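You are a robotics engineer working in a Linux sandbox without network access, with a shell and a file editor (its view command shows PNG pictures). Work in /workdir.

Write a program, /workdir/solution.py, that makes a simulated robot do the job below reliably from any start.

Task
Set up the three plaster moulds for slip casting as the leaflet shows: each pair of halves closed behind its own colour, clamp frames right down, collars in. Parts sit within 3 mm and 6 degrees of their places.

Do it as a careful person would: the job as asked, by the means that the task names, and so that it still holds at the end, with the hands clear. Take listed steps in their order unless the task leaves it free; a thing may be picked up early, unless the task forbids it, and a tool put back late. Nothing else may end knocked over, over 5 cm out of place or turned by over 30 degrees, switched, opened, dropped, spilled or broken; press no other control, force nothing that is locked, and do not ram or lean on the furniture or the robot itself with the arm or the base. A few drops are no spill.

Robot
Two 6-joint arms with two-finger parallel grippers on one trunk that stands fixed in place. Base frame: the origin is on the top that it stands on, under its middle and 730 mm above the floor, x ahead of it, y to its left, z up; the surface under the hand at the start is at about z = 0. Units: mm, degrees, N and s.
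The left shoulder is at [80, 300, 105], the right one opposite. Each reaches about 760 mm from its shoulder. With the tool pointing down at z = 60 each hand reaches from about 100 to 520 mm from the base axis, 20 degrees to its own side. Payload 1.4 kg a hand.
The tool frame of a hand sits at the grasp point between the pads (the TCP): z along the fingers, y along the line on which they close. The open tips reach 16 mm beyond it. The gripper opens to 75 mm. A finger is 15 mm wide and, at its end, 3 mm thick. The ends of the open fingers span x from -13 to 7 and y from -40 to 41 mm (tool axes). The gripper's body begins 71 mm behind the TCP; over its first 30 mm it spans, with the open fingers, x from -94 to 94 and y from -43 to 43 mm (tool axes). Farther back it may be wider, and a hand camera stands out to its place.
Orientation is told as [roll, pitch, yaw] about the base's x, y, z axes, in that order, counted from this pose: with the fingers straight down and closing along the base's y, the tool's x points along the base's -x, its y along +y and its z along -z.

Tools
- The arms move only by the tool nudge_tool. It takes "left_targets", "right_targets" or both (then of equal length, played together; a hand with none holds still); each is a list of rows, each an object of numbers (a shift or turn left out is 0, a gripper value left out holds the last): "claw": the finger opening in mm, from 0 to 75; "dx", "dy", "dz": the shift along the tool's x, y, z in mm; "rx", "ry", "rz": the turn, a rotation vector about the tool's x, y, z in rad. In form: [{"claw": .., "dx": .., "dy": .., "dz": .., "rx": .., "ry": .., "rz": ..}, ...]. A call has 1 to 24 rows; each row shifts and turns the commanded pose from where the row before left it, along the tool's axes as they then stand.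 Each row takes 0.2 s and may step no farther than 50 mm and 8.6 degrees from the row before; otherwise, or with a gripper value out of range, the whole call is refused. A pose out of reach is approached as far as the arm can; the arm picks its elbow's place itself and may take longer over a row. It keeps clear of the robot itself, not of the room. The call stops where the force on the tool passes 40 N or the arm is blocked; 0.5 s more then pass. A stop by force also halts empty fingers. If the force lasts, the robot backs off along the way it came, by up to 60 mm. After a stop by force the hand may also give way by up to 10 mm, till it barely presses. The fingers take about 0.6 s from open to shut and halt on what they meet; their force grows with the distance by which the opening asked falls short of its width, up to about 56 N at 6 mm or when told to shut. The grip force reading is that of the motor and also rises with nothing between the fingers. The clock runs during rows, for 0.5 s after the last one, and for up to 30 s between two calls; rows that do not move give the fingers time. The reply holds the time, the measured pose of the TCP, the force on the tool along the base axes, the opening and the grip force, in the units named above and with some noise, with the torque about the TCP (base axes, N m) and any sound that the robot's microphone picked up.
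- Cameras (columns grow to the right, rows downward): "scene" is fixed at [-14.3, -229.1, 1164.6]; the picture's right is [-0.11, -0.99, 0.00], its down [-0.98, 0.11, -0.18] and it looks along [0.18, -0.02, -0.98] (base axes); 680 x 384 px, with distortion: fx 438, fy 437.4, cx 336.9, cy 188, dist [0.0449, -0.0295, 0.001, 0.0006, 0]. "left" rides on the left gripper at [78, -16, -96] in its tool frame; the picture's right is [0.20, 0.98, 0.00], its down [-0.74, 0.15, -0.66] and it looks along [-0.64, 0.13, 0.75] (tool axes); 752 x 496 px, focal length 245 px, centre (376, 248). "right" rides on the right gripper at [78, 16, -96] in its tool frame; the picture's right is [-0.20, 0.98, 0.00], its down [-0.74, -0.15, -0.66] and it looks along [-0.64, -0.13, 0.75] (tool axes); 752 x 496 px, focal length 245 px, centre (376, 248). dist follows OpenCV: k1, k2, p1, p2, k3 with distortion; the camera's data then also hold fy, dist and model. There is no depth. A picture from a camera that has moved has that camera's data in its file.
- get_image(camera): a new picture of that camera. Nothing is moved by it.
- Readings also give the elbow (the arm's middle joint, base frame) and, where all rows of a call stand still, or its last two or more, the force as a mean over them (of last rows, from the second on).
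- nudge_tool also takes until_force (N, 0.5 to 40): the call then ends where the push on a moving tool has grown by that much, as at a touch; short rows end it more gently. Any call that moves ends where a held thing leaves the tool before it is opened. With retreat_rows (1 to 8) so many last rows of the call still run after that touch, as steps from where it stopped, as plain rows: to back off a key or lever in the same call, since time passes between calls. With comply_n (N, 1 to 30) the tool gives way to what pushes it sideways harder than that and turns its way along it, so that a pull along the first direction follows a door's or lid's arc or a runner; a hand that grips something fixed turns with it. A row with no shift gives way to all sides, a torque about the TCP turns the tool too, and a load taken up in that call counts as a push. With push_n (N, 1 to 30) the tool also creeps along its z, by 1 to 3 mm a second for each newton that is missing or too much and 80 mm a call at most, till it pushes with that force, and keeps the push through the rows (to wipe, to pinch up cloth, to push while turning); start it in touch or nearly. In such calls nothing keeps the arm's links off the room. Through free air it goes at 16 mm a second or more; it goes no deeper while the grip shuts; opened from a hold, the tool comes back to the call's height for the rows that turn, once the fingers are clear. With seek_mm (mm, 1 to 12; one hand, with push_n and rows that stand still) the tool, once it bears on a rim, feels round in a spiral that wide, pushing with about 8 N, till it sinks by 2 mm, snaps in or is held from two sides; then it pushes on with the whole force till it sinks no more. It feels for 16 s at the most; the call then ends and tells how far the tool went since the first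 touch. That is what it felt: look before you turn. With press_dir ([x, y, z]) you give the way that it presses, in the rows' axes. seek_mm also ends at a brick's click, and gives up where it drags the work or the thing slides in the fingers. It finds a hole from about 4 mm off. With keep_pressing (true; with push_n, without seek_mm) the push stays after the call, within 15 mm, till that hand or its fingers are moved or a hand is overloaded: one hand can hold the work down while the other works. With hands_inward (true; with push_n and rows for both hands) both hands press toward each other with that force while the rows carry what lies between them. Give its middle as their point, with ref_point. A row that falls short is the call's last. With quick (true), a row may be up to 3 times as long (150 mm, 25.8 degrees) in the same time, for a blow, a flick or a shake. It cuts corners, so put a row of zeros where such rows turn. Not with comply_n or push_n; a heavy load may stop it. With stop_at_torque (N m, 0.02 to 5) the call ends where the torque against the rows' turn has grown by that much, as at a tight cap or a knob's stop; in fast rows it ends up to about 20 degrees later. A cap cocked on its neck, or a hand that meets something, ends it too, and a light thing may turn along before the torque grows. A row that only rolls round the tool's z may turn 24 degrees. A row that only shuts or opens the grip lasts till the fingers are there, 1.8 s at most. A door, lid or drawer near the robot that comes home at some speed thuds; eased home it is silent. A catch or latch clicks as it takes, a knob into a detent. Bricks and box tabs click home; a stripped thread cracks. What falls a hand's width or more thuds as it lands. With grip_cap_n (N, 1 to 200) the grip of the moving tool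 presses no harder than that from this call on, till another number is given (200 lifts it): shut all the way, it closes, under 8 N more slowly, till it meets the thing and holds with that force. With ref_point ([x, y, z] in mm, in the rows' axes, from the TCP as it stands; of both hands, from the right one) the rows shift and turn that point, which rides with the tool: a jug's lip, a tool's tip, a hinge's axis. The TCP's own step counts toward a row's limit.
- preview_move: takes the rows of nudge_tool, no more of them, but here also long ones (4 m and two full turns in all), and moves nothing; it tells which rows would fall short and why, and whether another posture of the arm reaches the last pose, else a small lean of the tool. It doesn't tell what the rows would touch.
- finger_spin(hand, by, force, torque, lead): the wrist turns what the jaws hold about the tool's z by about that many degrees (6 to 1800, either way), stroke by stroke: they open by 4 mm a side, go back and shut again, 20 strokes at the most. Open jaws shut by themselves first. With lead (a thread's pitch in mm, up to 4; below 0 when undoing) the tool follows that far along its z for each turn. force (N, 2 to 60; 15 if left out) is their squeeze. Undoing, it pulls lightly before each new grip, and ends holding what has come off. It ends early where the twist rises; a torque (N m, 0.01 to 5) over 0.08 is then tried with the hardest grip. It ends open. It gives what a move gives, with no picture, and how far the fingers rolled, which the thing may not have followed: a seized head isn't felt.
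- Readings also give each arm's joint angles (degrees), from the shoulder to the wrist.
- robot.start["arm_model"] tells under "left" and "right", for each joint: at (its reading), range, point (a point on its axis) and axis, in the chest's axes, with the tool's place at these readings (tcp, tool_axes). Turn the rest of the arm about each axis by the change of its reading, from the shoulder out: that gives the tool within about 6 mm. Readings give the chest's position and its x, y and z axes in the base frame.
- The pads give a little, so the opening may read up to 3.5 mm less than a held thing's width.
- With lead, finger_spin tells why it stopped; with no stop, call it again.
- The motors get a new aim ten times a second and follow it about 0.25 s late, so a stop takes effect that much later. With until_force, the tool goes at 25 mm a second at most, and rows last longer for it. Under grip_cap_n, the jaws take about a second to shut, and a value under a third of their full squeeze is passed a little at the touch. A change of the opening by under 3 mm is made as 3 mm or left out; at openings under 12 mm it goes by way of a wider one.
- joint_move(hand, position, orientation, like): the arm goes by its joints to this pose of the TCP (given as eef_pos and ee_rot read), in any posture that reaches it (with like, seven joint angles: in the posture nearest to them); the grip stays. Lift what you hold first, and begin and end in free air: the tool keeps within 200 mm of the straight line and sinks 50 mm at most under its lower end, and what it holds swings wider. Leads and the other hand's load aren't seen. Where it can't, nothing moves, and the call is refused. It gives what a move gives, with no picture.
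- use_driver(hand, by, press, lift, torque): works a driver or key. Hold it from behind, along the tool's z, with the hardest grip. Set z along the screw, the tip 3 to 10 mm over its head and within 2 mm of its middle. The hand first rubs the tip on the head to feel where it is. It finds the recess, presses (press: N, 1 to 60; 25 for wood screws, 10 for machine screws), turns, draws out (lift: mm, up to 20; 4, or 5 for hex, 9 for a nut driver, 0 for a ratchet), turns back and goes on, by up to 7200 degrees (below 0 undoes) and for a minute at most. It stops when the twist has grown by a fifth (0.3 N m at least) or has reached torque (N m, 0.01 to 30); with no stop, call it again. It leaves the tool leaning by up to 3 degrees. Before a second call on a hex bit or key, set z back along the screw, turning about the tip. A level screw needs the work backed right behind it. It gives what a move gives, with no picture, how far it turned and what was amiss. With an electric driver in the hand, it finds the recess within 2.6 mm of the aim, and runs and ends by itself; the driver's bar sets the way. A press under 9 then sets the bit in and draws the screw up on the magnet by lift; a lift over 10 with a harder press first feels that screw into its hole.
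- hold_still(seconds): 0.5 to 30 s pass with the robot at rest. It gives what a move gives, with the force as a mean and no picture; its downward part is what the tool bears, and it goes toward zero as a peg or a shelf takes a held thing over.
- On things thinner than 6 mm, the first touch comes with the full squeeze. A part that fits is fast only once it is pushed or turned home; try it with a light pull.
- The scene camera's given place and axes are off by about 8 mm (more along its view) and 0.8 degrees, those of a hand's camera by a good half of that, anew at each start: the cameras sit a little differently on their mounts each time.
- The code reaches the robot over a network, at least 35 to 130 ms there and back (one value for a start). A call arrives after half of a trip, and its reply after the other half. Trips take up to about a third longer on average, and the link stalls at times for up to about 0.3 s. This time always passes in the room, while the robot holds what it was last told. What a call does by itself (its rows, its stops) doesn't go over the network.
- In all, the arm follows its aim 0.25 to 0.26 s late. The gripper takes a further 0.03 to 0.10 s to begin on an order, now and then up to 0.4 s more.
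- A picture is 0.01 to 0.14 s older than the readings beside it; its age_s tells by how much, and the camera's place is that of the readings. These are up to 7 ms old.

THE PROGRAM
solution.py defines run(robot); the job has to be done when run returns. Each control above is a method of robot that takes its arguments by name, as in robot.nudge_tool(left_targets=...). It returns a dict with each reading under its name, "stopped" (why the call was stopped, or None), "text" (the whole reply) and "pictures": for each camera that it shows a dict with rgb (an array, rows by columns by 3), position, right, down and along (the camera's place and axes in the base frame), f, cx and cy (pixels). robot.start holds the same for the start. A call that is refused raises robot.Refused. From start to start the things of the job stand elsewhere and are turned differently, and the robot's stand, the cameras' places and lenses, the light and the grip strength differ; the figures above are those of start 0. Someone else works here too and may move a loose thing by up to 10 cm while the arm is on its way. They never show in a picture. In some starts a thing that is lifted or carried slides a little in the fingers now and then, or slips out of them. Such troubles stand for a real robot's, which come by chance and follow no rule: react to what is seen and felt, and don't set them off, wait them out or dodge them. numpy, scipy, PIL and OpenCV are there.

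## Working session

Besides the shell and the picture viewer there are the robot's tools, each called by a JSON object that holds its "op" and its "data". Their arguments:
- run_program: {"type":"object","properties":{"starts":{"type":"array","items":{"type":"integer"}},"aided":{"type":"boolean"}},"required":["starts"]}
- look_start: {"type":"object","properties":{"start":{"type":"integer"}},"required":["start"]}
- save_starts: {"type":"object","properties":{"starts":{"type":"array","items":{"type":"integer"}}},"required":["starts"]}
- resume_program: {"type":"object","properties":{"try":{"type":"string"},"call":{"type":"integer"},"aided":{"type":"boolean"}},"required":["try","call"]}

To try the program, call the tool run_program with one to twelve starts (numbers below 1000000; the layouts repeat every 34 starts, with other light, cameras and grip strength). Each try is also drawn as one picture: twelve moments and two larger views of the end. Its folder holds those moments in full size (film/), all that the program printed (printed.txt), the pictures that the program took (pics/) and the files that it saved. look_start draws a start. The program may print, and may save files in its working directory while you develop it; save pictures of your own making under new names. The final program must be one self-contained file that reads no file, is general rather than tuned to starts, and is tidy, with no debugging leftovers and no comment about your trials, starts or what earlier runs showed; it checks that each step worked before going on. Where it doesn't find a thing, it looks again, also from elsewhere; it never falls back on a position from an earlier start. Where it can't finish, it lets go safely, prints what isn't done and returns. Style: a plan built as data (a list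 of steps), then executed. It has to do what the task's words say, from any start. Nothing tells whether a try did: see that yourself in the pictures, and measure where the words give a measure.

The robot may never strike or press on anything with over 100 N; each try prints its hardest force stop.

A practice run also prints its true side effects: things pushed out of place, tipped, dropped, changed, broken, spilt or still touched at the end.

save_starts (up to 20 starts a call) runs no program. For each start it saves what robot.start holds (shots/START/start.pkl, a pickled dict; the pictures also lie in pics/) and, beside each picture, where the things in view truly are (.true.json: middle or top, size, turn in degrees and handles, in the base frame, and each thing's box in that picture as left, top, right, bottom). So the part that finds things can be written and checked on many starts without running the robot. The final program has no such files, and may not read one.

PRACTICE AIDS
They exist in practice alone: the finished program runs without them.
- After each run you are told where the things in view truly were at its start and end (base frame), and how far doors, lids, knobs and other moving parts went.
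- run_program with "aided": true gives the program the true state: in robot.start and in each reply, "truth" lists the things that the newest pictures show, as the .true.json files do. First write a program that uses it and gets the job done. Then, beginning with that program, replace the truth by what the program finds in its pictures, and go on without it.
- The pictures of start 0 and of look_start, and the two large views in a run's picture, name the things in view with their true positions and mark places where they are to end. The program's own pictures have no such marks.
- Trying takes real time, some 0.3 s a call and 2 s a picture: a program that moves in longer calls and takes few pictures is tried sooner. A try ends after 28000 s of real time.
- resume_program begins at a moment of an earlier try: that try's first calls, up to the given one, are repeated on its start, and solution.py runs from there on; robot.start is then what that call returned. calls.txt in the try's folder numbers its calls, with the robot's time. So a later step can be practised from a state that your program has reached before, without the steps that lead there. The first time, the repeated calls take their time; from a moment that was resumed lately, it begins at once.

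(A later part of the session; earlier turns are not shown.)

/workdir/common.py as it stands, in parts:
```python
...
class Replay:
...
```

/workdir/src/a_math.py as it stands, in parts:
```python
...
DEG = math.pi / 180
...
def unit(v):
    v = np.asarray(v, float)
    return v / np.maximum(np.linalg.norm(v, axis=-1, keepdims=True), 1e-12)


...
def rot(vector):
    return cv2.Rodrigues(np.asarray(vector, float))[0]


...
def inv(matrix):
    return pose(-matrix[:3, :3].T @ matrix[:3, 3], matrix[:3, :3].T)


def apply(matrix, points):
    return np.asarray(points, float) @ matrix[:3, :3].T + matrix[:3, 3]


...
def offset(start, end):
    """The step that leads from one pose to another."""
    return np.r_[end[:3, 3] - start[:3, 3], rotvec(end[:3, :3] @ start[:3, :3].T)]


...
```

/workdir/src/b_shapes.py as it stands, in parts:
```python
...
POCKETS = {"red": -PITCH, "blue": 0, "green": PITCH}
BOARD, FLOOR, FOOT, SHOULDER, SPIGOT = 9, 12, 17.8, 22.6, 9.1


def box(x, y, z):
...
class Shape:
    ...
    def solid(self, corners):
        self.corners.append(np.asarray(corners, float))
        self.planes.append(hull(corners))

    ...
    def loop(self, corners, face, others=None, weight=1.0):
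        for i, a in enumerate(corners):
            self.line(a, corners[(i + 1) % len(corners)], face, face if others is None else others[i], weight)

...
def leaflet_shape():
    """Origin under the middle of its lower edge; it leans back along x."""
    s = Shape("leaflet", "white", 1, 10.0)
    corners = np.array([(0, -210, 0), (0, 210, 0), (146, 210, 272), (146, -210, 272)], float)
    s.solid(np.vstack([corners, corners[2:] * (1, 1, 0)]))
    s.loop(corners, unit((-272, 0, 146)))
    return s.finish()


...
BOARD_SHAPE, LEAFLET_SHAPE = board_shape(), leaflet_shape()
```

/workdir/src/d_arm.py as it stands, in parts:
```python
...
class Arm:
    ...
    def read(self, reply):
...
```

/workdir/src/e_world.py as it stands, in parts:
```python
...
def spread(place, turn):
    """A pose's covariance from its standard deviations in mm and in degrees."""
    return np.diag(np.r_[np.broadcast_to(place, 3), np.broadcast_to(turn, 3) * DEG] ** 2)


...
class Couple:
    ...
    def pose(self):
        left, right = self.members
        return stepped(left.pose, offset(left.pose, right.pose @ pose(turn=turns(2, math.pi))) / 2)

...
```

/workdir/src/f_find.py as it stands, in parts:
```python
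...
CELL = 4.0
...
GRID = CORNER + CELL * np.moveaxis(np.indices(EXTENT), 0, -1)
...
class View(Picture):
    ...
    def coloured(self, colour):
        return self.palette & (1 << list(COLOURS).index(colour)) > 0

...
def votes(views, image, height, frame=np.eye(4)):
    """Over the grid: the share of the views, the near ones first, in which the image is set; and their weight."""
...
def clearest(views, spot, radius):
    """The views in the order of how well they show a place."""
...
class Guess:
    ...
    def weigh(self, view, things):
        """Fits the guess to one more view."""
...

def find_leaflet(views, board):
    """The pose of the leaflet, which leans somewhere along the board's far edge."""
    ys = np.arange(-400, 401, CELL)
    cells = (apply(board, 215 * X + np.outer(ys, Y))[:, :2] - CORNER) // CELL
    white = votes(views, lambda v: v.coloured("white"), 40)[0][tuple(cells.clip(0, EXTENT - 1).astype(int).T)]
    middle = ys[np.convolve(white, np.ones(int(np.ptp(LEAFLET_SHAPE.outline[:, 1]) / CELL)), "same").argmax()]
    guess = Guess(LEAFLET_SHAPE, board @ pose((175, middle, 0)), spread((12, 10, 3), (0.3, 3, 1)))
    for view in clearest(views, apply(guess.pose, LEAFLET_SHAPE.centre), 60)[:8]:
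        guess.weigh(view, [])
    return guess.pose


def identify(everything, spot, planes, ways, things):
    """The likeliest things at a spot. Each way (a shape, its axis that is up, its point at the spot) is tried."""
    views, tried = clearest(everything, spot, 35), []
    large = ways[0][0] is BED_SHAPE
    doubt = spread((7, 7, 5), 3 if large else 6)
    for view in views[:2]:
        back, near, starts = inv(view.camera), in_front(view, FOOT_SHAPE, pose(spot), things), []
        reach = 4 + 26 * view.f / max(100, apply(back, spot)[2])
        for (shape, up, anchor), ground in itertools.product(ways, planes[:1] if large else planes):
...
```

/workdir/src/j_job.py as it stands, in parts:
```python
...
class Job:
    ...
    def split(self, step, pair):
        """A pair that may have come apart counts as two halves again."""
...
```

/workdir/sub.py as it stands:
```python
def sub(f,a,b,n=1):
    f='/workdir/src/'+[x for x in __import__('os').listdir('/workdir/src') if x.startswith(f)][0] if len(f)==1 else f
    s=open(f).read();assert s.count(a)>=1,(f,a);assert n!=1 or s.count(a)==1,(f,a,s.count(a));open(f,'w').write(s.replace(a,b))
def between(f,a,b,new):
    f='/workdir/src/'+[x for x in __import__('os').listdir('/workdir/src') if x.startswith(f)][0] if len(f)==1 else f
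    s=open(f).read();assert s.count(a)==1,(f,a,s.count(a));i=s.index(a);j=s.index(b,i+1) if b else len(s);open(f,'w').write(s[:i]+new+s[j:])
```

View /workdir/v/a.png

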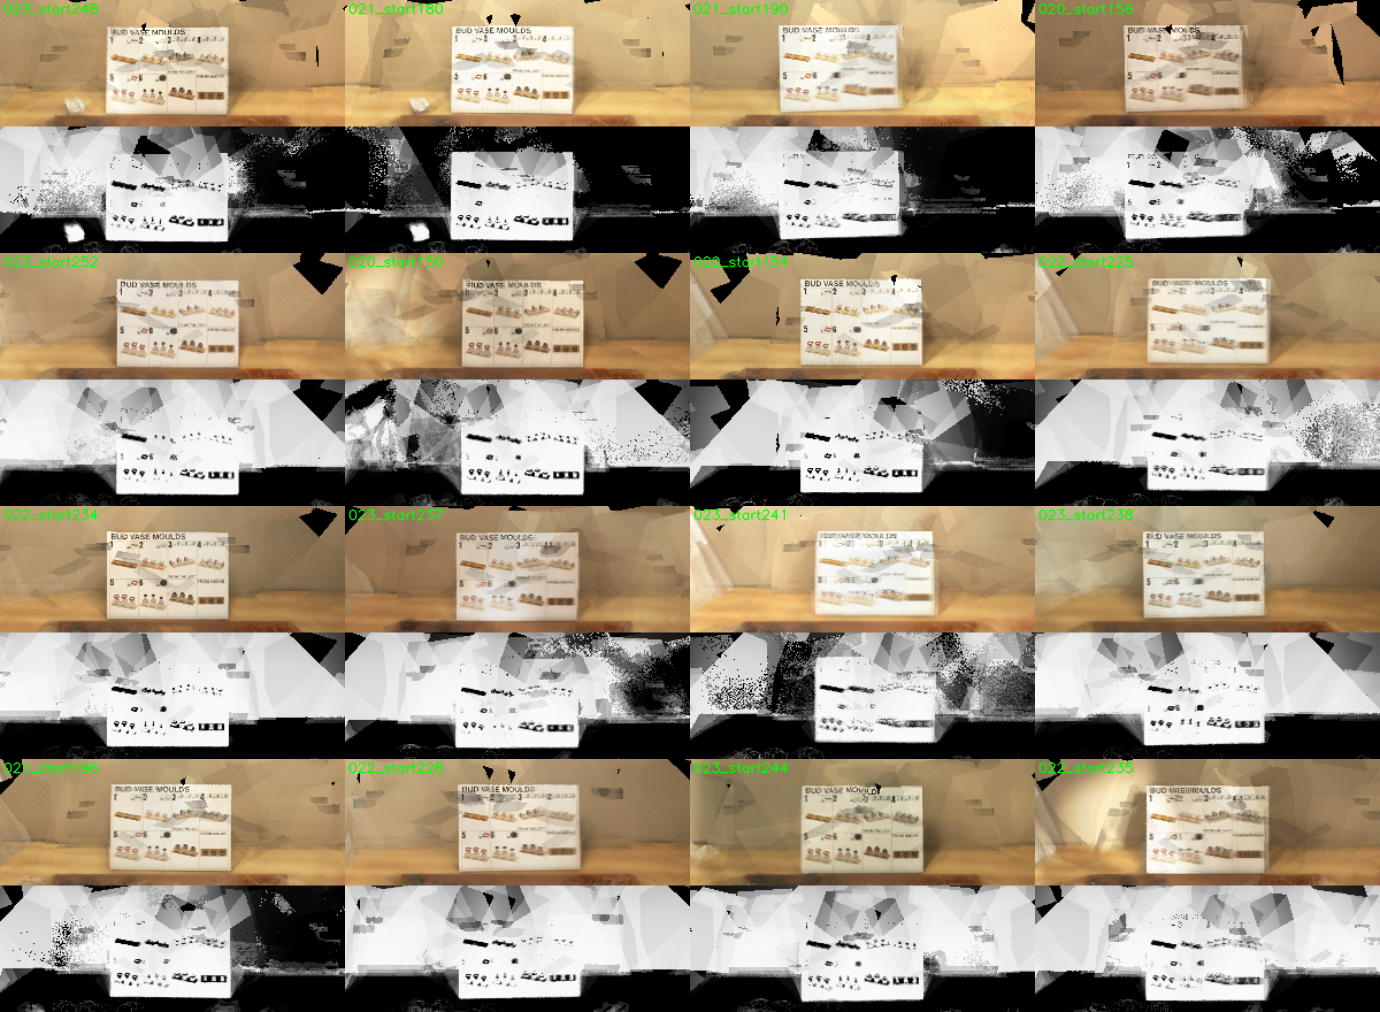

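```bash
cd /workdir; export OMP_NUM_THREADS=1; python - <<'E'
exec(open('/workdir/sub.py').read())
sub('b','''    corners = np.array([(0, -210, 0), (0, 210, 0), (146, 210, 272), (146, -210, 272)], float)
    s.solid(np.vstack([corners, corners[2:] * (1, 1, 0)]))
    s.loop(corners, unit((-272, 0, 146)))''','''    corners = np.array([(0, -210, 0), (0, 210, 0), (309, 210, 0), (309, -210, 0)], float) @ LEANING.T
    s.solid(np.vstack([corners, corners[2:] * (1, 1, 0)]))
    s.loop(corners, LEANING @ Z)''')
sub('b','''BOARD, FLOOR, FOOT, SHOULDER, SPIGOT = 9, 12, 17.8, 22.6, 9.1
''','''BOARD, FLOOR, FOOT, SHOULDER, SPIGOT = 9, 12, 17.8, 22.6, 9.1
LEANING = rot(-59.3 * DEG * Y)    # of the leaflet, from lying flat
''')
between('f','def find_leaflet','def identify','''def find_leaflet(views, board):
    """The pose of the leaflet, which leans somewhere along the board's far edge; its foot stands out from the table."""
    edge = board @ pose(178 * X)
    white = votes(views, lambda v: v.coloured("white"), 0, edge @ pose(turn=LEANING))[0]
    white = cv2.morphologyEx(white, cv2.MORPH_CLOSE, np.ones((11, 1), np.uint8))[np.abs(GRID[:, 0, 0] - 36) < 22]
    sums = np.convolve(white.mean(0), np.ones(int(np.ptp(LEAFLET_SHAPE.outline[:, 1]) / CELL)), "same")
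    guess = Guess(LEAFLET_SHAPE, edge @ pose(GRID[0, sums.argmax(), 1] * Y), spread((12, 10, 2), (0.3, 0.7, 1)))
    log("leaflet first", GRID[0, sums.argmax(), 1])  #DEV
    for view in clearest(views, apply(guess.pose, LEAFLET_SHAPE.centre), 60)[:8]:
        guess.weigh(view, [])
    return guess.pose


''')
E
cat > t_lf3.py <<'E'
exec(open('/workdir/common.py').read())
import sys
def log(*a): 
    if a[0]=='leaflet first': print(a[1],end=' ')
for r in sorted(glob.glob('runs/02[0-3]_start*'),key=lambda r:int(r.split('start')[1])%34)[int(sys.argv[1])::2]:
    R=Replay(r[5:]);vs=[R.view(n) for n in range(22)];B=R.d['scenes'][0]['things'][0][1]
    print(int(r.split('start')[1])%34,r[5:],end=' ')
    L=find_leaflet(vs,B)
    print((inv(B)@L)[:3,3].round(),(offset(B,L)[3:]/DEG).round(1),'old',(inv(B)@R.d['scenes'][0]['things'][1][1])[:2,3].round(),flush=True)
E
python t_lf3.py 0 > /tmp/a.txt & python t_lf3.py 1 > /tmp/b.txt; wait; cat /tmp/a.txt /tmp/b.txt | sort -n
```

```text
0 020_start136 12.0 [186.  11.  -0.] [ 0.  -0.5  0.5] old [194.  14.]
0 021_start170 8.0 [194.  10.  -0.] [ 0.1 -0.4  1.3] old [196.  13.]
0 023_start238 8.0 [192.   8.   0.] [ 0.1 -0.3  1.1] old [192.  11.]
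1 020_start137 0.0 [180.  -1.  -0.] [-0.   0.   0.2] old [176.  -1.]
1 023_start239 0.0 [178.  -1.  -0.] [0.  0.  0.2] old [176.  -1.]
2 021_start172 16.0 [183.  16.   0.] [-0.   0.  -0.1] old [183.  12.]
3 021_start173 -48.0 [200. -49.   0.] [ 0.   0.1 -0.2] old [198. -47.]
3 023_start241 -48.0 [198. -48.   0.] [ 0.   0.  -0.1] old [199. -47.]
4 020_start140 0.0 [179.   1.  -0.] [-0.   0.1 -0. ] old [176.   1.]
5 020_start141 0.0 [178.  -1.   0.] [-0.   0.1  0.2] old [177.   2.]
6 021_start176 0.0 [178. -11.   0.] [0.1 0.1 0.2] old [177.  -4.]
6 023_start244 0.0 [180.  -1.  -0.] [ 0.   0.1 -0. ] old [178. -10.]
7 021_start177 24.0 [180.  23.  -1.] [0.  0.1 0.3] old [179.  22.]
8 021_start178 0.0 [176.  -2.  -0.] [0.1 0.  0.1] old [179.  -1.]
8 023_start246 0.0 [177.   0.  -0.] [ 0.1 -0.1  0.3] old [175.  -2.]
9 021_start179 0.0 [176.  -1.  -0.] [ 0.  -0.1  0.2] old [178.  -1.]
10 021_start180 20.0 [184.  20.   0.] [ 0.  -0.1 -0.5] old [183.  20.]
10 023_start248 20.0 [181.  19.  -1.] [-0.   0.2 -0.3] old [175. 168.]
11 021_start181 -8.0 [181. -11.  -1.] [ 0.   0.2 -0.1] old [179.  -8.]
12 022_start216 0.0 [177.   2.  -0.] [0.  0.1 0.1] old [176.   1.]
12 023_start250 0.0 [177.  -1.  -0.] [0.  0.1 0.2] old [176.   1.]
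13 020_start149 8.0 [188.   7.  -0.] [-0.   0.1 -0. ] old [190.   9.]
14 020_start150 -16.0 [184. -16.  -0.] [ 0.  -0.1  0.2] old [176.   0.]
14 023_start252 -16.0 [178. -16.   0.] [0. 0. 0.] old [176. -20.]
15 022_start219 0.0 [176.   2.   0.] [-0.   0.4 -0.1] old [176.  -4.]
16 022_start220 0.0 [180.  -4.  -0.] [ 0.   0.1 -0.1] old [179.  -4.]
17 022_start221 4.0 [177.  -4.  -0.] [-0.   0.1 -0. ] old [174.  -7.]
18 020_start154 4.0 [178.   4.   0.] [0. 0. 0.] old [175.   1.]
18 021_start188 4.0 [183.   4.   1.] [-0.   0.3 -0.2] old [175.   8.]
18 023_start256 4.0 [182.   4.   1.] [-0.   0.4 -0.1] old [181.   4.]
19 022_start223 -4.0 [180.  -5.  -0.] [0.  0.2 0.3] old [178.  -6.]
20 020_start156 76.0 [196.  75.   1.] [-0.  -0.1  1.5] old [200. -39.]
20 021_start190 76.0 [189.  73.   1.] [-0.  -0.1  1.2] old [175.  72.]
21 022_start225 -4.0 [178.  -4.  -0.] [0. 0. 0.] old [175.  -0.]
22 020_start158 -12.0 [191. -14.   0.] [ 0.  -0.1 -0.2] old [191. -15.]
23 022_start227 0.0 [177.  -1.  -0.] [-0.   0.1  0. ] old [177.  -1.]
24 022_start228 -8.0 [190.  -9.   0.] [-0.  -0.1  0.4] old [181.  -8.]
25 022_start229 -4.0 [185.  -2.   1.] [-0.  -0.1 -0.1] old [183.  -4.]
26 020_start162 4.0 [192.   2.   0.] [ 0.   0.1 -0.3] old [191.   1.]
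26 021_start196 4.0 [190.   4.   0.] [-0.1 -0.4 -0.8] old [193.   4.]
27 020_start163 16.0 [184.  15.  -0.] [ 0.  -0.   0.3] old [184.  19.]
28 020_start164 8.0 [182.   6.   0.] [-0.  0.  0.] old [175. -12.]
28 023_start266 8.0 [182.   6.  -0.] [-0.   0.   0.1] old [182.   8.]
29 022_start233 0.0 [180.   3.  -0.] [0.  0.  0.1] old [176. -13.]
30 022_start234 16.0 [178.  16.  -0.] [0. 0. 0.] old [175.  13.]
31 022_start235 4.0 [179.   1.  -0.] [-0.  -0.   0.2] old [177.  -5.]
32 023_start236 4.0 [178.  -1.  -0.] [0.  0.2 0.1] old [177.   4.]
33 023_start237 4.0 [179.  -1.  -0.] [-0.   0.1  0.1] old [180.   0.]
```

```bash
cd /workdir; python - <<'E'
import pickle,numpy as np
d=pickle.load(open('runs/023_start244/log.pkl','rb'))
k=[i for i,x in enumerate(d['drives']) if 'out of reach' in (x['text'] or '')]
for i in (k[0]-1,k[0]): print(d['drives'][i]['text'][:900]);print(np.degrees(d['drives'][i]['q']).round(1),'----')
E
sed -n 325,440p runs/021_start176/log.txt | grep "==\|steer\|short" | cut -c1-200; grep "==" runs/023_start246/log.txt | grep -v "risk\|RESULT\|SEEN" | cut -c1-120 | head -12
```

```text
clock: 188.8
left_eef_pos: [28.7, 126.0, 32.2]
left_ee_rot: [4.9, -3.2, 171.8]
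left_contact_force: [-0.1, -0.8, 2.4]
left_mean force: [-0.03, -0.45, 2.11]
left_wrist_torque: [0.11, -0.03, -0.03]
left_grip_width: 70.9
left_finger_force: 0.1
left_joint angles: [112.3, -22.4, 0.0, 143.5, 53.3, 88.1, -75.7]
left_elbow: [91.1, 374.0, 349.0]
right_eef_pos: [247.4, -491.0, 203.0]
right_ee_rot: [0.1, -13.6, -45.4]
right_contact_force: [0.4, 0.5, 0.5]
right_mean force: [0.47, -0.12, 0.25]
right_wrist_torque: [0.0, -0.03, -0.01]
right_grip_width: 75.0
right_finger_force: 0.0
right_joint angles: [-45.6, -1.3, 0.0, 87.0, 80.6, 89.8, -0.3]
right_elbow: [70.0, -309.9, 368.9]
left joints allow a turn about the tool's z of: [20.0, -40.0]
chest position: [-0.2, -0.0, 104.9]
chest axes: [[1.0, 0.0, 0.0], [0.0, 1.0, 0.0], [0.0, 0.0, 1.0]]
[-112.3  -22.4  143.5   53.3    1.9   75.7] ----
clock: 190.1
left_eef_pos: [29.0, 126.1, 31.2]
left_ee_rot: [4.7, -3.1, 171.9]
left_contact_force: [-0.4, -1.1, 1.7]
left_wrist_torque: [0.1, -0.06, 0.03]
left_grip_width: 70.9
left_finger_force: 0.0
left_joint angles: [112.3, -22.0, 0.0, 143.6, 53.2, 88.1, -75.6]
left_elbow: [90.2, 373.0, 350.0]
left hand out of reach, approached as far as the arm can: row 2 (row 2: the arm would meet the robot's body; short by 6.0 mm and 2.0 degrees)
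right_eef_pos: [247.4, -491.0, 203.0]
right_ee_rot: [0.1, -13.6, -45.4]
right_contact_force: [0.8, -0.9, 1.3]
right_wrist_torque: [-0.02, 0.01, 0.01]
right_grip_width: 75.0
right_finger_force: 0.1
right_joint angles: [-45.6, -1.3, 0.0, 87.0, 80.6, 89.8, -0.3]
right_elbow: [70.0, -309.9, 368.9]
left joints allow a turn about the tool's z of: [20.0, -40.0]
chest position: [-0.2, -0.0, 104.9]
chest axes: [[1.0, 0.0, 0.0], [0.0, 1.0, 0.0], [0.0, 0.0, 1.0]]
[-112.2  -22.   143.5   53.2    1.8   75.6] ----
steer [0.2 0.8 -18.5 0.5 0.1 0.1] [ 0.22  1.61  3.36 -4.69  0.25  0.24] 
steer [0.7 3.8 -1.9 1.1 -0.2 -0.3] [0.   0.86 0.   0.54 0.27 0.31] 
steer [0.2 3.4 -0.2 0.5 -0.1 -0.5] [0.   0.   0.   0.64 0.34 0.55] 
steer [0.3 3.5 -0.1 0.5 -0.1 -0.5] [0.   0.   0.   0.67 0.35 0.53] 
  drive l 4 t217.6 F [-1  0  2] w70.7 behind [-0.   0.5  0.7  1.4  1.   1. ] h [0 0 0 0 0 0] left hand out of reach, approached as far as the arm can: row 1 (row 1: the arm would meet the robot's body
== TROUBLE the left arm was stopped: out of reach
== risk left [ 41. 144.  25.] [-0.  0. -1.] 0
== risk left [169.   5.  45.] [-0. -0. -1.] 0
== DO foot of the red mould left True 2.30 [ 41. 144.  12.] 0 56
steer [1.1 -3.3 -39.0 -0.9 -0.9 0.3] [ -0.59   1.59   8.22 -10.3   -1.21  -0.9 ] 
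steer [-1.6 1.0 -21.8 -0.5 0.5 0.2] [-0.36  0.86  4.57 -6.07  0.29 -0.54] 
steer [2.1 5.5 -4.1 1.1 -0.0 0.2] [ 0.    1.77  0.    0.72  0.07 -0.31] 
  drive l 5 t240.3 F [-1 -2  2] w70.9 behind [ 0.1  2.2  0.8  1.4  0.7 -0.8] h [0 0 0 0 0 0] left hand out of reach, approached as far as the arm can: row 2 (row 2: the arm would meet the robot's body
== TROUBLE the left arm was stopped: out of reach
== risk left [ 47. 144.  30.] [-0.5  0.1 -0.9] 0
== DO foot of the red mould left True 6.90 [ 42. 144.  12.] 30 56
steer [3.1 -1.4 -38.0 -0.1 -0.3 0.3] [ 0.62  2.08  7.46 -9.5  -0.31  0.32] 
steer [1.2 0.0 -18.2 -0.2 -0.4 0.2] [-0.    1.17  3.49 -5.01 -0.31 -0.27] 
steer [-0.4 3.0 -2.3 0.9 -0.3 -0.2] [ 0.    1.11  0.    0.42 -0.1   0.39] 
  drive l 5 t266.1 F [ 1 -1  2] w70.9 behind [-0.1  1.6  0.6  1.4 -0.7  1. ] h [0 0 0 0 0 0] left hand out of reach, approached as far as the arm can: row 2 (row 2: the arm would meet the robot's body
== TROUBLE the left arm was stopped: out of reach
preview right hand would fall short: row 20, 21, 22, 23, 24 (row 20: the arm would meet the robot's body; short by 4.0 mm and 0.0 degrees; no clear posture reaches the last pose from here)
== risk right [ 46. 145.  29.] [-0.4  0.  -0.9] inf
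== DO foot of the red mould left True 7.40 [ 42. 145.  12.] 20 56
steer [-1.1 -2.6 -34.9 -0.5 0.4 -0.6] [ 0.01  2.49  6.29 -9.58 -0.12  0.65] 
steer [-0.3 0.6 -19.2 0.2 0.3 0.3] [ 0.14  2.11  3.03 -5.16  0.34 -0.09] 
steer [1.9 3.8 -2.8 0.6 -0.1 0.6] [ 0.    1.45  0.    0.39  0.26 -0.87] 
  drive l 5 t291.3 F [ 0 -2  4] w70.7 behind [ 0.1  1.7  0.9  1.   0.9 -1.3] h [0 0 0 0 0 0] left hand out of reach, approached as far as the arm can: row 2 (row 2: the arm would meet the robot's body
== TROUBLE the left arm was stopped: out of reach
preview right hand would fall short: row 20, 21, 22, 23, 24 (row 20: the arm would meet the robot's body; short by 8.0 mm and 0.0 degrees; no clear posture reaches the last pose from here)
== risk right [ 47. 144.  27.] [-0.5  0.1 -0.9] inf
preview right hand would fall short: row 10, 11, 12, 13, 14, 15, 16, 17, 18, 19, 20, 21, 22, 23, 24 (row 10: the arm would meet the robot's body; short by 39.0 mm and 0.0 degrees; no clear posture rea
== risk right [ 38. 145.  27.] [ 0.3 -0.  -0.9] inf
== risk left [ 25. 147.  24.] [-0.  0. -1.] 0
== DO foot of the red mould left False 7.60 [ 41. 145.  13.] 0 56
steer [1.6 -7.9 -36.8 -1.4 -1.0 -0.9] [  0.02   2.05   7.43 -10.18  -1.51   0.96] 
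steer [-0.5 -8.4 -19.2 -2.0 0.1 -0.6] [ 0.2   0.89  3.9  -6.52 -0.89  0.8 ] 
steer [-0.6 -8.5 -19.2 -1.9 -0.0 -0.6] [ 0.13  1.04  3.84 -6.54 -0.94  0.71] 
steer [-0.7 -8.5 -19.3 -1.8 -0.1 -0.6] [ 0.09  1.16  3.8  -6.52 -0.95  0.69] 
== TROUBLE the fingers can't be brought over the foot
preview left hand would fall short: row 24 (row 24: the arm would meet the robot's body; short by 6.0 mm and 0.0 degrees; no clear posture reaches the last pose from here; it does with the tool turned
== risk left [ 47. 145.  30.] [-0.4  0.  -0.9] inf
preview right hand would fall short: row 20, 21, 22, 23, 24 (row 20: the arm would meet the robot's body; short by 6.0 mm and 0.0 degrees; no clear posture reaches the last pose from here)
== risk right [ 48. 145.  27.] [-0.5  0.1 -0.9] inf
== SCENE missing ['foot']
== SCENE missing []
== DO foot of the blue mould right True 0.00 [ 217. -138.   20.] 0 56
== TROUBLE the foot slipped out
== LOST foot [221. -59.  59.]
== SCENE missing []
== DO foot of the blue mould right True 0.00 [221. -84.  20.] 0 56
== DO foot of the red mould left False 5.50 [134. 436.  17.] 20 56
== DO foot of the red mould right True 0.30 [202. 113.  21.] 10 56
== DO foot of the green mould left False 15.40 [474. 203.  46.] 110 56
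== TROUBLE the foot is not where it was
== LOST foot [474. 203.  46.]
```

```bash
cd /workdir; export OMP_NUM_THREADS=1; for s in 236 237 238 239 241 246 250 252 256 266; do echo "## $s"; grep -n "==" runs/023_start$s/log.txt | grep "TROUBLE\|UNDO\|LOST\|PUT AWAY\|SPLIT\|missing \['" | cut -c1-170; done; python t_end.py 023 2>&1 | tail -14
```

```text
## 236
52:== TROUBLE the foot slipped out
54:== LOST foot [272. 118.  56.]
967:== TROUBLE the red half is not where it was
979:== UNDO left half of the red mould
981:== LOST red half [177. -50.  61.]
1184:== TROUBLE the red half is not where it was
1196:== UNDO left half of the red mould
1198:== LOST red half [178. -50.  61.]
1641:== TROUBLE what the fingers hold does not look like the frame
1643:== PUT AWAY [256. 168.   9.]
1676:== LOST frame [258. 168.  17.]
## 237
203:== TROUBLE the foot of the red mould does not go in
205:== PUT AWAY [368.   0.   9.]
232:== LOST foot [372.   0.  21.]
## 238
581:== TROUBLE the red half slipped out
583:== LOST red half [197. -36. 143.]
702:== TROUBLE the blue half is not where it was
714:== UNDO left half of the blue mould
716:== LOST blue half [ 120. -162.   73.]
787:== TROUBLE the fingers don't get down beside the blue half
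811:== TROUBLE the left arm was stopped: out of reach
1434:== TROUBLE the collar slipped out
1435:== LOST collar [ 387. -126.  192.]
## 239
## 241
## 246
25:== SCENE missing ['foot']
113:== TROUBLE the foot slipped out
115:== LOST foot [221. -59.  59.]
303:== TROUBLE the foot is not where it was
305:== LOST foot [474. 203.  46.]
## 250
36:== TROUBLE the foot is not where it was
38:== LOST foot [ 215. -421.   16.]
127:== TROUBLE the foot slipped out
129:== LOST foot [ 271. -445.   37.]
632:== TROUBLE the right arm was stopped: stopped in row 7 (right hand): the held thing left the tool; the commanded pose is now the measured one
634:== PUT AWAY [ 366. -350.    9.]
662:== LOST green half [ 371. -335.   38.]
## 252
## 256
201:== TROUBLE the foot is not where it was
203:== LOST foot [117. 473.  28.]
535:== TROUBLE the green half slipped out
536:== LOST green half [338. 461. 189.]
657:== UNDO left half of the green mould
803:== TROUBLE there is no free way
805:== PUT AWAY [217.  37.   9.]
828:== LOST blue half [230.  28.  44.]
1326:== TROUBLE the frame is not where it was
1328:== LOST frame [443. -37.  18.]
1605:== TROUBLE the collar is not where it was
1607:== LOST collar [427. 596.  22.]
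1611:== TROUBLE the left arm was stopped: out of reach
1613:== LOST collar [427. 596.  22.]
## 266
106:== TROUBLE the foot is not where it was
108:== LOST foot [ 167. -219.   18.]
870:== UNDO closed pair of the red mould
871:== SPLIT red
023_start236 tilt 0.0 gR(1.3 1.4)=1.9 gfoot(1.2 0.3)=1.2 gL(0.9 0.6)=1.0 rcollar(-1.0 0.1)=1.0 gcollar(0.4 0.9)=1.0
023_start237 tilt 0.0 bframe(1.5 -0.6)=1.6 gframe(1.2 0.9)=1.5 bR(1.3 -0.6)=1.4 gR(1.1 0.9)=1.4 bL(1.3 0.4)=1.4
023_start238 tilt -3.0 gcollar(-1.7 2.7)=3.2 rcollar(-1.3 0.4)=1.3 rframe(-1.3 0.2)=1.3 rL(-0.7 1.1)=1.3 gfoot(0.9 -0.6)=1.1
023_start239 tilt -0.0 gcollar(-1.9 0.7)=2.0 gL(-1.6 0.9)=1.8 rcollar(-1.5 0.7)=1.6 rL(-1.2 0.9)=1.5 bcollar(-0.7 1.2)=1.4
023_start241 tilt 0.0 rL(-1.5 -1.3)=1.9 rframe(-1.0 -1.5)=1.8 bcollar(-0.9 1.0)=1.4 rfoot(-1.0 -0.5)=1.1 gframe(-0.9 -0.5)=1.1
023_start246 tilt -0.0 rframe(1.3 -0.2)=1.3 bcollar(0.4 1.1)=1.2 bR(0.0 1.0)=1.0 rR(0.9 -0.3)=1.0 gfoot(0.9 -0.4)=1.0
023_start250 tilt -0.0 gL(-1.0 -0.1)=1.0 gcollar(-0.7 -0.7)=1.0 rL(-0.9 0.5)=1.0 bframe(-1.0 0.0)=1.0 bR(-0.4 0.8)=0.9
023_start252 tilt -3.0 rcollar(1.1 2.3)=2.5 bcollar(1.4 1.9)=2.4 gcollar(1.6 1.3)=2.1 gframe(1.6 1.2)=2.0 rR(1.5 0.8)=1.7
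023_start256 tilt -0.0 rcollar(-2.0 0.5)=2.1 rL(-1.5 0.5)=1.6 gL(-1.5 -0.5)=1.6 bR(-1.5 -0.0)=1.5 bL(-1.5 0.0)=1.5
023_start266 tilt -0.0 gR(1.6 -0.9)=1.8 rL(-0.5 1.1)=1.2 gcollar(-0.1 -1.1)=1.1 bfoot(0.7 -0.9)=1.1 bframe(-0.3 -1.0)=1.1
```

```bash
cd /workdir; export OMP_NUM_THREADS=1; grep -n "==" runs/023_start238/log.txt | grep -v risk | cut -c1-200 | tail -28; n=$(grep -n "DO collar of the green" runs/023_start238/log.txt | tail -1 | cut -d: -f1); tail -n +$n runs/023_start238/log.txt | cut -c1-150 | head -150
```

```text
1412:== DO collar of the green mould right True 0.80 [ 386. -126.   22.] 10 42
1434:== TROUBLE the collar slipped out
1435:== LOST collar [ 387. -126.  192.]
1451:== SCENE missing []
1455:== DO collar of the green mould right True 0.80 [436. -55.  12.] 10 42
1476:== SLID [-4.4 -0.3 -0.7 0.1 -4.6 -0.0]
1517:== RESULT collar of the green mould [-0.4 0.6 0.0 0.0 0.0 -0.0] ['[0.4 0.5 0.2 0.4 0.0 -0.6]', '[0.7 -0.2 0.5 0.7 0.1 -0.7]']
1526:== SEEN foot of the green mould [-0.1 0.9 -1.1 -0.3 -0.2 -0.1] [0.49]
1527:== SEEN closed pair of the green mould [-0.4 0.2 0.3 0.1 0.5 -0.4] [0.77, 0.62]
1528:== SEEN frame of the green mould [0.0 -0.1 0.9 0.8 1.1 -0.5] [0.74, 0.8]
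1529:== SEEN collar of the green mould [-0.9 1.6 -0.7 -0.5 0.3 -0.0] [0.64, 0.51]
1530:== DO collar of the blue mould right True 2.00 [394.  28.  22.] 10 42
1606:== RESULT collar of the blue mould [-0.0 -0.2 0.9 0.1 -0.1 -0.0] ['[0.8 1.0 0.4 0.3 0.1 -0.3]', '[0.9 0.6 0.8 0.6 -0.3 -0.3]']
1607:== DO collar of the red mould right True 1.40 [376. 115.  22.] 20 42
1653:== RESULT collar of the red mould [-0.4 0.0 0.7 0.4 -0.0 -0.0] ['[0.7 0.6 0.5 0.1 0.2 -0.4]', '[0.3 0.2 0.6 0.2 0.2 -0.5]']
1660:== SEEN foot of the red mould [1.1 0.4 -1.0 -0.2 0.3 -0.0] [0.66]
1661:== SEEN closed pair of the red mould [-0.1 0.8 1.0 0.4 0.5 -0.6] [0.69, 0.78]
1662:== SEEN frame of the red mould [-0.3 0.1 0.8 0.9 0.5 -0.7] [0.76, 0.76]
1663:== SEEN collar of the red mould [-0.7 -0.1 0.7 0.3 0.2 -0.0] [0.77, 0.92]
1672:== SEEN foot of the blue mould [0.4 0.5 -1.0 -0.2 0.2 -0.6] []
1673:== SEEN closed pair of the blue mould [0.4 1.2 0.5 0.2 0.3 -0.1] [0.78, 0.73]
1674:== SEEN frame of the blue mould [0.8 1.0 0.7 0.8 0.3 -0.2] [0.9, 0.83]
1675:== SEEN collar of the blue mould [0.1 0.4 1.0 0.1 0.2 0.0] [0.9, 0.87]
1684:== SEEN foot of the green mould [-0.1 0.9 -1.1 -0.3 -0.2 -0.1] []
1685:== SEEN closed pair of the green mould [-0.0 -0.1 -0.2 -0.1 0.5 -0.5] [0.61, 0.83]
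1686:== SEEN frame of the green mould [0.6 -0.0 0.1 0.5 0.9 -0.4] [0.86, 0.9]
1687:== SEEN collar of the green mould [-0.8 1.7 -1.7 -0.6 0.4 -0.0] [0.53, 0.66]
1690:== END cpu 232.92
== DO collar of the green mould right True 0.80 [436. -55.  12.] 10 42
travel right [array([ 248., -493.,  204.]), array([435., -64., 120.]), array([435., -64.,  89.])]
  drive r 22 t1206.1 F [3 2 2] w56.8 behind [-0.2 -2.2  2.1 -1.3 -0.5 -0.7] h [ 1 -1  1 -1 -1 -1] 
look 298 colla:71 board:83 colla:92 colla:85
confirm 0.71 1.07
steer [2.4 -7.2 -36.6 0.3 0.0 -0.6] [-0.96 -1.49 10.87 -9.5  -0.27 -0.31] 
  drive r 6 t1208.2 F [4 3 0] w56.8 behind [-0.1 -1.7  0.8 -0.7 -0.8 -0.6] h [-1 -1  1 -1 -1 -1] 
look 299 colla:71 board:92 colla:92 colla:79
confirm 0.72 1.06
steer [-1.6 3.2 2.3 0.0 -0.2 0.2] [ 0.    0.    0.   -0.08 -1.07  0.01] 
  drive r 4 t1209.8 F [4 3 2] w56.8 behind [-0.3 -0.9  0.1 -0.1 -0.9 -0.6] h [-1 -1  1 -1 -1 -1] 
look 300 colla:70 board:90 colla:93 colla:78
aligned [-0.6 1.3 1.3 -0.8 -0.1 0.1]
steer [-0.4 1.2 -21.9 -0.8 -0.1 0.1] [ 0.47  0.95  3.4  -3.94  0.77  0.23] 
  drive r 7 t1212.1 F [ 0 -1  1] w56.8 behind [ 0.6  1.1  1.3 -1.1  1.  -0.5] h [ 1  1  1 -1  1 -1] 
look 301 colla:60 board:85 colla:93 colla:77
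confirm 0.60 0.74
aligned [-0.6 0.7 -1.0 -0.5 -0.5 0.0]
  drive r 5 t1214.7 F [ 0 -1  2] w40.6 behind [ 0.3  1.3  0.2 -0.1  0.3 -0.5] h [ 1  1  1 -1  1 -1] 
closed 40.60 [0.1 0.0 -1.0 -0.6 -0.2 0.1]
  drive r 7 t1216.7 F [ 0  0 -2] w40.6 behind [ 0.3 -1.1 -1.5  1.2  0.3 -0.5] h [ 1 -1 -1  1  1 -1] 
== SLID [-4.4 -0.3 -0.7 0.1 -4.6 -0.0]
load 0.64 [-4.4 -0.3 -0.7 0.1 -4.6 -0.0]
look 302 board:90 colla:91 colla:77
travel right [array([433., -66., 230.]), array([  11., -151.,  230.]), array([  11., -151.,  139.])]
  drive r 35 t1225.4 F [-1  0  0] w40.6 behind [-1.2  0.5  0.2 -0.4 -1.3 -0.9] h [ 1  1  1 -1  1  1] 
load 0.59 [-0.0 -0.0 -0.0 0.0 0.0 -0.0]
look 303 bed:87 board:94 frame:89 frame:76 green:84 blue :83 foot:61
confirm 0.88 0.49
steer [-2.3 0.8 -10.8 0.7 2.9 -0.2] [-1.93 -1.63  3.34 -3.48 -2.59 -1.42] 
  drive r 5 t1227.5 F [-2  1  1] w40.6 behind [ 0.3 -0.4  0.9 -0.6  0.6  0.1] h [-1 -1  1 -1 -1 -1] 
load 0.59 [-0.0 -0.0 0.1 0.0 0.1 -0.0]
look 304 bed:87 frame:87 green:76 board:93 frame:74 blue :82 foot:59
steer [1.2 0.5 0.0 0.3 -1.2 0.2] [ 0.    0.    0.    0.01  0.35 -0.23] 
  drive r 5 t1229.4 F [-1  0  0] w40.6 behind [-0.3 -0.4  0.8 -0.6  0.6 -0.7] h [-1 -1  1 -1  1 -1] 
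load 0.62 [-0.0 -0.0 0.0 0.0 -0.0 -0.0]
look 305 bed:87 frame:87 green:79 board:92 frame:73 blue :82 foot:59
steer [0.6 0.3 0.0 0.1 -1.1 0.2] [ 0.    0.    0.    0.01  0.16 -0.22] 
  drive r 4 t1231.2 F [0 1 1] w40.6 behind [-0.2 -0.5  0.8 -0.6  0.5 -0.4] h [-1 -1  1 -1  1 -1] 
load 0.58 [-0.0 -0.0 0.0 0.0 -0.0 -0.0]
look 306 bed:86 frame:86 green:83 board:93 frame:73 blue :83 foot:56
steer [-0.7 -0.3 0.0 -0.0 -0.7 -0.1] [ 0.    0.    0.   -0.   -0.19  0.1 ] 
  drive r 5 t1233.2 F [-1  1  0] w40.6 behind [-0.1 -0.4  0.7 -0.7 -0.3 -0.1] h [-1 -1  1 -1 -1 -1] 
load 0.61 [-0.0 -0.0 0.1 0.0 0.0 -0.0]
look 307 bed:85 frame:87 green:77 board:94 frame:73 blue :80 foot:70
aligned [-0.0 0.1 0.0 0.1 -1.1 -0.4]
dip 9.00
  drive r 6 t1235.5 F [-1  0  0] w40.6 behind [-0.2  0.3  0.7 -0.7 -0.6 -0.6] h [-1  1  1 -1 -1 -1] 
load 0.57 [-0.0 -0.0 0.0 0.0 0.0 -0.0]
look 308 bed:87 frame:88 green:73 board:94 frame:78 blue :85 foot:68
sinking 0 [-0.3 0.5 -1.8 2.4 0.0 -0.1]
steer [-0.2 0.6 -4.3 2.4 0.0 -0.1] [ 0.79 -2.31  2.35 -2.31  0.85  0.91] 
  drive r 5 t1237.5 F [1 1 3] w40.6 behind [ 0.7 -0.3  1.1 -0.9  0.7  0.8] h [ 1 -1  1 -1  1  1] 
load 0.54 [0.0 0.0 0.0 0.0 0.0 -0.0]
look 309 bed:88 frame:90 green:64 board:94 frame:76 blue :83 foot:58
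sinking 0 [-0.3 0.4 1.1 0.1 -0.6 0.1]
centring 0.00 [-0.1 0.4 1.1 0.1 -0.6 -0.0]
  drive r 2 t1238.9 F [0 0 1] w40.6 behind [ 0.2 -0.1  0.  -0.   0.1  0.1] h [0 0 0 0 0 0] 
  drive r 4 t1240.5 F [ 0 -1 -1] w56.6 behind [ 0.2 -0.   0.  -0.1  0.1  0. ] h [0 0 0 0 0 0] 
  drive r 7 t1242.5 F [ 1 -2 -2] w56.6 behind [ 0.7  0.3 -0.7  0.4  0.1  0.8] h [ 1  1 -1  1  0  1] 
look 310 colla:58 bed:83 board:95 frame:78 frame:83 green:77 blue :81
confirm 0.59 0.72
== RESULT collar of the green mould [-0.4 0.6 0.0 0.0 0.0 -0.0] ['[0.4 0.5 0.2 0.4 0.0 -0.6]', '[0.7 -0.2 0.5 0.7 0.1 -0.7]']
travel right [array([  11., -152.,  147.]), array([  60., -130.,  160.]), array([  60., -130.,  160.])]
  drive r 10 t1246.4 F [ 0  0 -1] w74.6 behind [-0.1 -0.3 -0.7 -0.7 -0.5  0.6] h [-1  1 -1 -1 -1  1] 
look 311 bed:89 colla:64 frame:73 green:77 board:83 frame:75 blue :91
travel right [array([  61., -129.,  158.]), array([ 251., -491.,  205.]), array([ 251., -491.,  205.])]
  drive r 22 t1252.2 F [-1  2 -2] w74.6 behind [ 0.8  0.3 -1.4  0.9  0.2  0.1] h [-1  1 -1  1 -1  1] 
travel left [array([248., 491., 198.]), array([  60., -110.,  160.]), array([  60., -110.,  160.])]
  drive l 29 t1259.4 F [ 0  3 -2] w74.8 behind [ 0.6  1.7 -1.9  0.3 -0.2  0.1] h [-1  1 -1 -1 -1 -1] 
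look 312 bed:91 colla:51 frame:79 green:62 board:83 frame:87 blue :81
== SEEN foot of the green mould [-0.1 0.9 -1.1 -0.3 -0.2 -0.1] [0.49]
== SEEN closed pair of the green mould [-0.4 0.2 0.3 0.1 0.5 -0.4] [0.77, 0.62]
== SEEN frame of the green mould [0.0 -0.1 0.9 0.8 1.1 -0.5] [0.74, 0.8]
== SEEN collar of the green mould [-0.9 1.6 -0.7 -0.5 0.3 -0.0] [0.64, 0.51]
== DO collar of the blue mould right True 2.00 [394.  28.  22.] 10 42
travel left [array([  55., -109.,  157.]), array([251., 491., 205.]), array([251., 491., 205.])]
  drive l 27 t1268.5 F [2 2 1] w74.8 behind [ 0.2 -1.2 -0.7  1.6 -0.3  0.8] h [ 1 -1  1  1  1  1] 
travel right [array([ 249., -493.,  201.]), array([394.,  19., 120.]), array([394.,  19., 100.])]
  drive r 24 t1274.6 F [3 3 1] w56.6 behind [ 0.2 -1.   0.5 -0.9  1.2  0.6] h [ 1 -1  1 -1  1  1] 
look 313 colla:91 board:97 colla:90
confirm 0.92 1.50
steer [6.0 -3.9 -38.4 -3.5 2.5 -0.6] [-0.5   5.36 -0.78 -0.3   0.76 -0.11] 
  drive r 7 t1276.8 F [-4 -4 -1] w56.6 behind [-0.   2.  -1.1  0.1  0.6  0.5] h [-1  1 -1 -1  1  1] 
look 314 colla:92 board:97 colla:91
confirm 0.92 1.59
steer [-5.7 0.6 -4.4 -1.0 1.0 0.6] [ 0.    0.    0.    0.84 -1.4  -0.26] 
  drive r 5 t1278.6 F [-3 -3  0] w56.6 behind [-0.2  1.5 -0.6  0.2 -0.8  0.6] h [-1  1 -1  1 -1  1] 
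look 315 colla:90 board:95 colla:91
aligned [-0.4 2.2 -4.4 -0.9 -0.5 0.5]
steer [-0.4 2.2 -27.6 -0.9 -0.5 0.5] [ 0.64  0.14  5.99 -5.92  1.   -0.04] 
  drive r 7 t1280.8 F [0 0 1] w56.6 behind [ 0.6  1.5  0.4 -0.7  0.7  0.5] h [ 1  1  1 -1  1  1] 
look 316 colla:84 board:98 colla:89
confirm 0.85 1.34
steer [0.1 3.6 0.4 0.1 -0.5 0.5] [ 0.    0.    0.   -0.57 -0.87 -0.25] 
  drive r 5 t1282.6 F [ 0 -1  0] w56.6 behind [ 0.4  1.4  0.2 -0.4 -0.7  0.5] h [ 1  1  1 -1 -1  1] 
look 317 colla:87 board:99 colla:88
steer [0.2 0.9 2.0 -0.6 -0.7 0.3] [ 0.   -0.24  0.   -0.08 -0.19 -0.22] 
  drive r 5 t1284.4 F [4 2 0] w56.6 behind [ 0.4 -1.3  0.6 -0.5 -0.6  0.5] h [ 1 -1  1 -1 -1  1] 
look 318 colla:82 board:99 colla:88
aligned [0.3 -0.5 0.1 -1.0 -0.5 0.2]
  drive r 5 t1286.9 F [2 1 0] w41.1 behind [ 0.3 -1.2  0.6 -0.4 -0.6  0.5] h [ 1 -1  1 -1 -1  1] 
closed 41.10 [-0.1 0.0 0.1 -1.1 -0.3 0.4]
  drive r 7 t1288.9 F [-4 -4 -1] w41.1 behind [ 0.4  1.7 -0.9  0.7 -0.4  0.6] h [ 1  1 -1  1 -1  1] 
load 0.89 [0.8 0.0 0.6 0.1 0.2 -0.0]
look 319 board:97 colla:91
travel right [array([ 105., -168.,  153.])]
  drive r 18 t1293.5 F [1 0 1] w41.1 behind [0.8 0.  0.9 0.2 0.7 1. ] h [ 1 -1  1  1  1  1] 
load 0.92 [-0.0 -0.0 0.1 0.1 0.1 -0.0]
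look 320 bed:86 board:82 colla:71 frame:83 frame:93 blue :81 green:82
confirm 0.86 0.43
steer [0.0 0.3 -15.7 1.1 -0.7 0.1] [ 0.6  -2.03  4.65 -3.83  0.43  0.38] 
  drive r 6 t1295.8 F [1 0 2] w41.1 behind [ 0.7 -0.3  0.6 -0.3  1.   0.8] h [ 1 -1  1 -1  1  1] 
load 0.84 [-0.0 -0.0 0.0 0.1 0.1 -0.0]
look 321 bed:85 frame:82 blue :83 foot:64 board:82 colla:63 frame:96
aligned [-0.0 0.1 0.0 -0.4 0.2 -0.2]
dip 8.70
  drive r 6 t1297.9 F [0 0 1] w41.1 behind [-0.2  0.2  0.8 -0.5  0.1 -0.2] h [ 1  1  1 -1  1  1] 
load 0.92 [-0.0 -0.0 0.0 0.1 -0.0 -0.0]
look 322 bed:85 frame:82 blue :86 foot:78 board:80 colla:63 frame:97
sinking 0 [0.2 -0.4 -2.5 2.4 -0.1 0.0]
steer [0.3 -0.4 -5.0 2.4 -0.1 0.0] [-0.85 -2.77  2.55 -2.2  -0.71 -0.72] 
  drive r 6 t1300.1 F [-1  1  4] w41.1 behind [-0.8 -0.   1.4 -1.1 -0.7 -1. ] h [-1 -1  1 -1 -1 -1] 
load 0.93 [-0.0 -0.0 0.0 0.1 0.0 -0.0]
look 323 bed:81 frame:81 blue :83 foot:79 board:84 colla:62 frame:95
sinking 1 [0.3 -1.0 -1.7 -0.6 0.4 0.2]
centring 0.00 [1.3 -0.2 -1.6 -0.6 0.4 0.0]
steer [1.2 -0.2 0.7 -0.6 0.4 0.0] [ 0.    0.    0.   -0.04  0.33 -0.13] 
  drive r 5 t1302.2 F [-1  1  6] w41.1 behind [-0.5  0.1  1.4 -0.5  0.9 -0.7] h [-1 -1  1 -1  1 -1] 
load 0.95 [-0.0 -0.0 0.0 0.1 0.0 -0.0]
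look 324 bed:83 frame:80 blue :84 foot:74 board:86 colla:63 frame:96
centring 0.00 [1.2 -0.1 -1.6 -0.7 0.3 0.3]
steer [1.1 -0.1 0.7 -0.7 0.3 0.3] [ 0.    0.    0.   -0.2   0.91 -0.47] 2.50
  drive r 4 t1304.0 F [-1  1  6] w41.1 behind [-0.5  0.1  1.4 -0.7  1.5 -1. ] h [-1 -1  1 -1  1 -1] 
load 0.94 [-0.0 -0.0 0.0 0.0 0.0 -0.0]
look 325 bed:83 frame:81 blue :85 foot:78 board:86 colla:63 frame:96
centring 2.50 [1.2 -0.1 -1.6 -0.6 0.3 0.3]
steer [1.1 -0.1 0.7 -0.6 0.3 0.3] [ 0.    0.    0.   -0.33  1.59 -0.62] 5.00
  drive r 5 t1306.1 F [0 0 7] w41.1 behind [-0.5  0.1  1.4 -0.9  2.2 -1.2] h [-1 -1  1 -1  1 -1] 
load 0.95 [0.0 -0.0 0.0 0.0 0.0 -0.0]
look 326 bed:82 frame:81 blue :87 foot:80 board:84 colla:63 frame:97
centring 5.00 [1.0 -0.0 -1.6 -0.5 0.3 0.3]
steer [0.9 -0.0 0.7 -0.5 0.3 0.3] [ 0.    0.    0.   -0.51  2.21 -0.75] 7.50
  drive r 6 t1308.2 F [-2  0  8] w41.1 behind [-0.4  0.1  1.3 -1.   2.8 -1.2] h [-1 -1  1 -1  1 -1] 
load 0.94 [0.0 -0.0 0.0 0.0 0.1 -0.0]
look 327 bed:80 frame:82 blue :87 foot:81 board:84 colla:62 frame:97
  drive r 2 t1309.8 F [ 0 -1  2] w41.1 behind [-0.3 -0.   0.  -0.1  0.1 -0.1] h [0 0 0 0 0 0] 
  drive r 4 t1311.3 F [0 0 0] w57.1 behind [-0.3 -0.   0.  -0.1  0.1 -0.1] h [0 0 0 0 0 0] 
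  drive r 7 t1313.3 F [ 0 -1 -2] w57.1 behind [-0.1  0.3 -0.9  0.8  0.  -0.1] h [ 1  1 -1  1  0  1] 
look 328 colla:95 bed:83 board:83 colla:64 frame:85 frame:86 green:85
```

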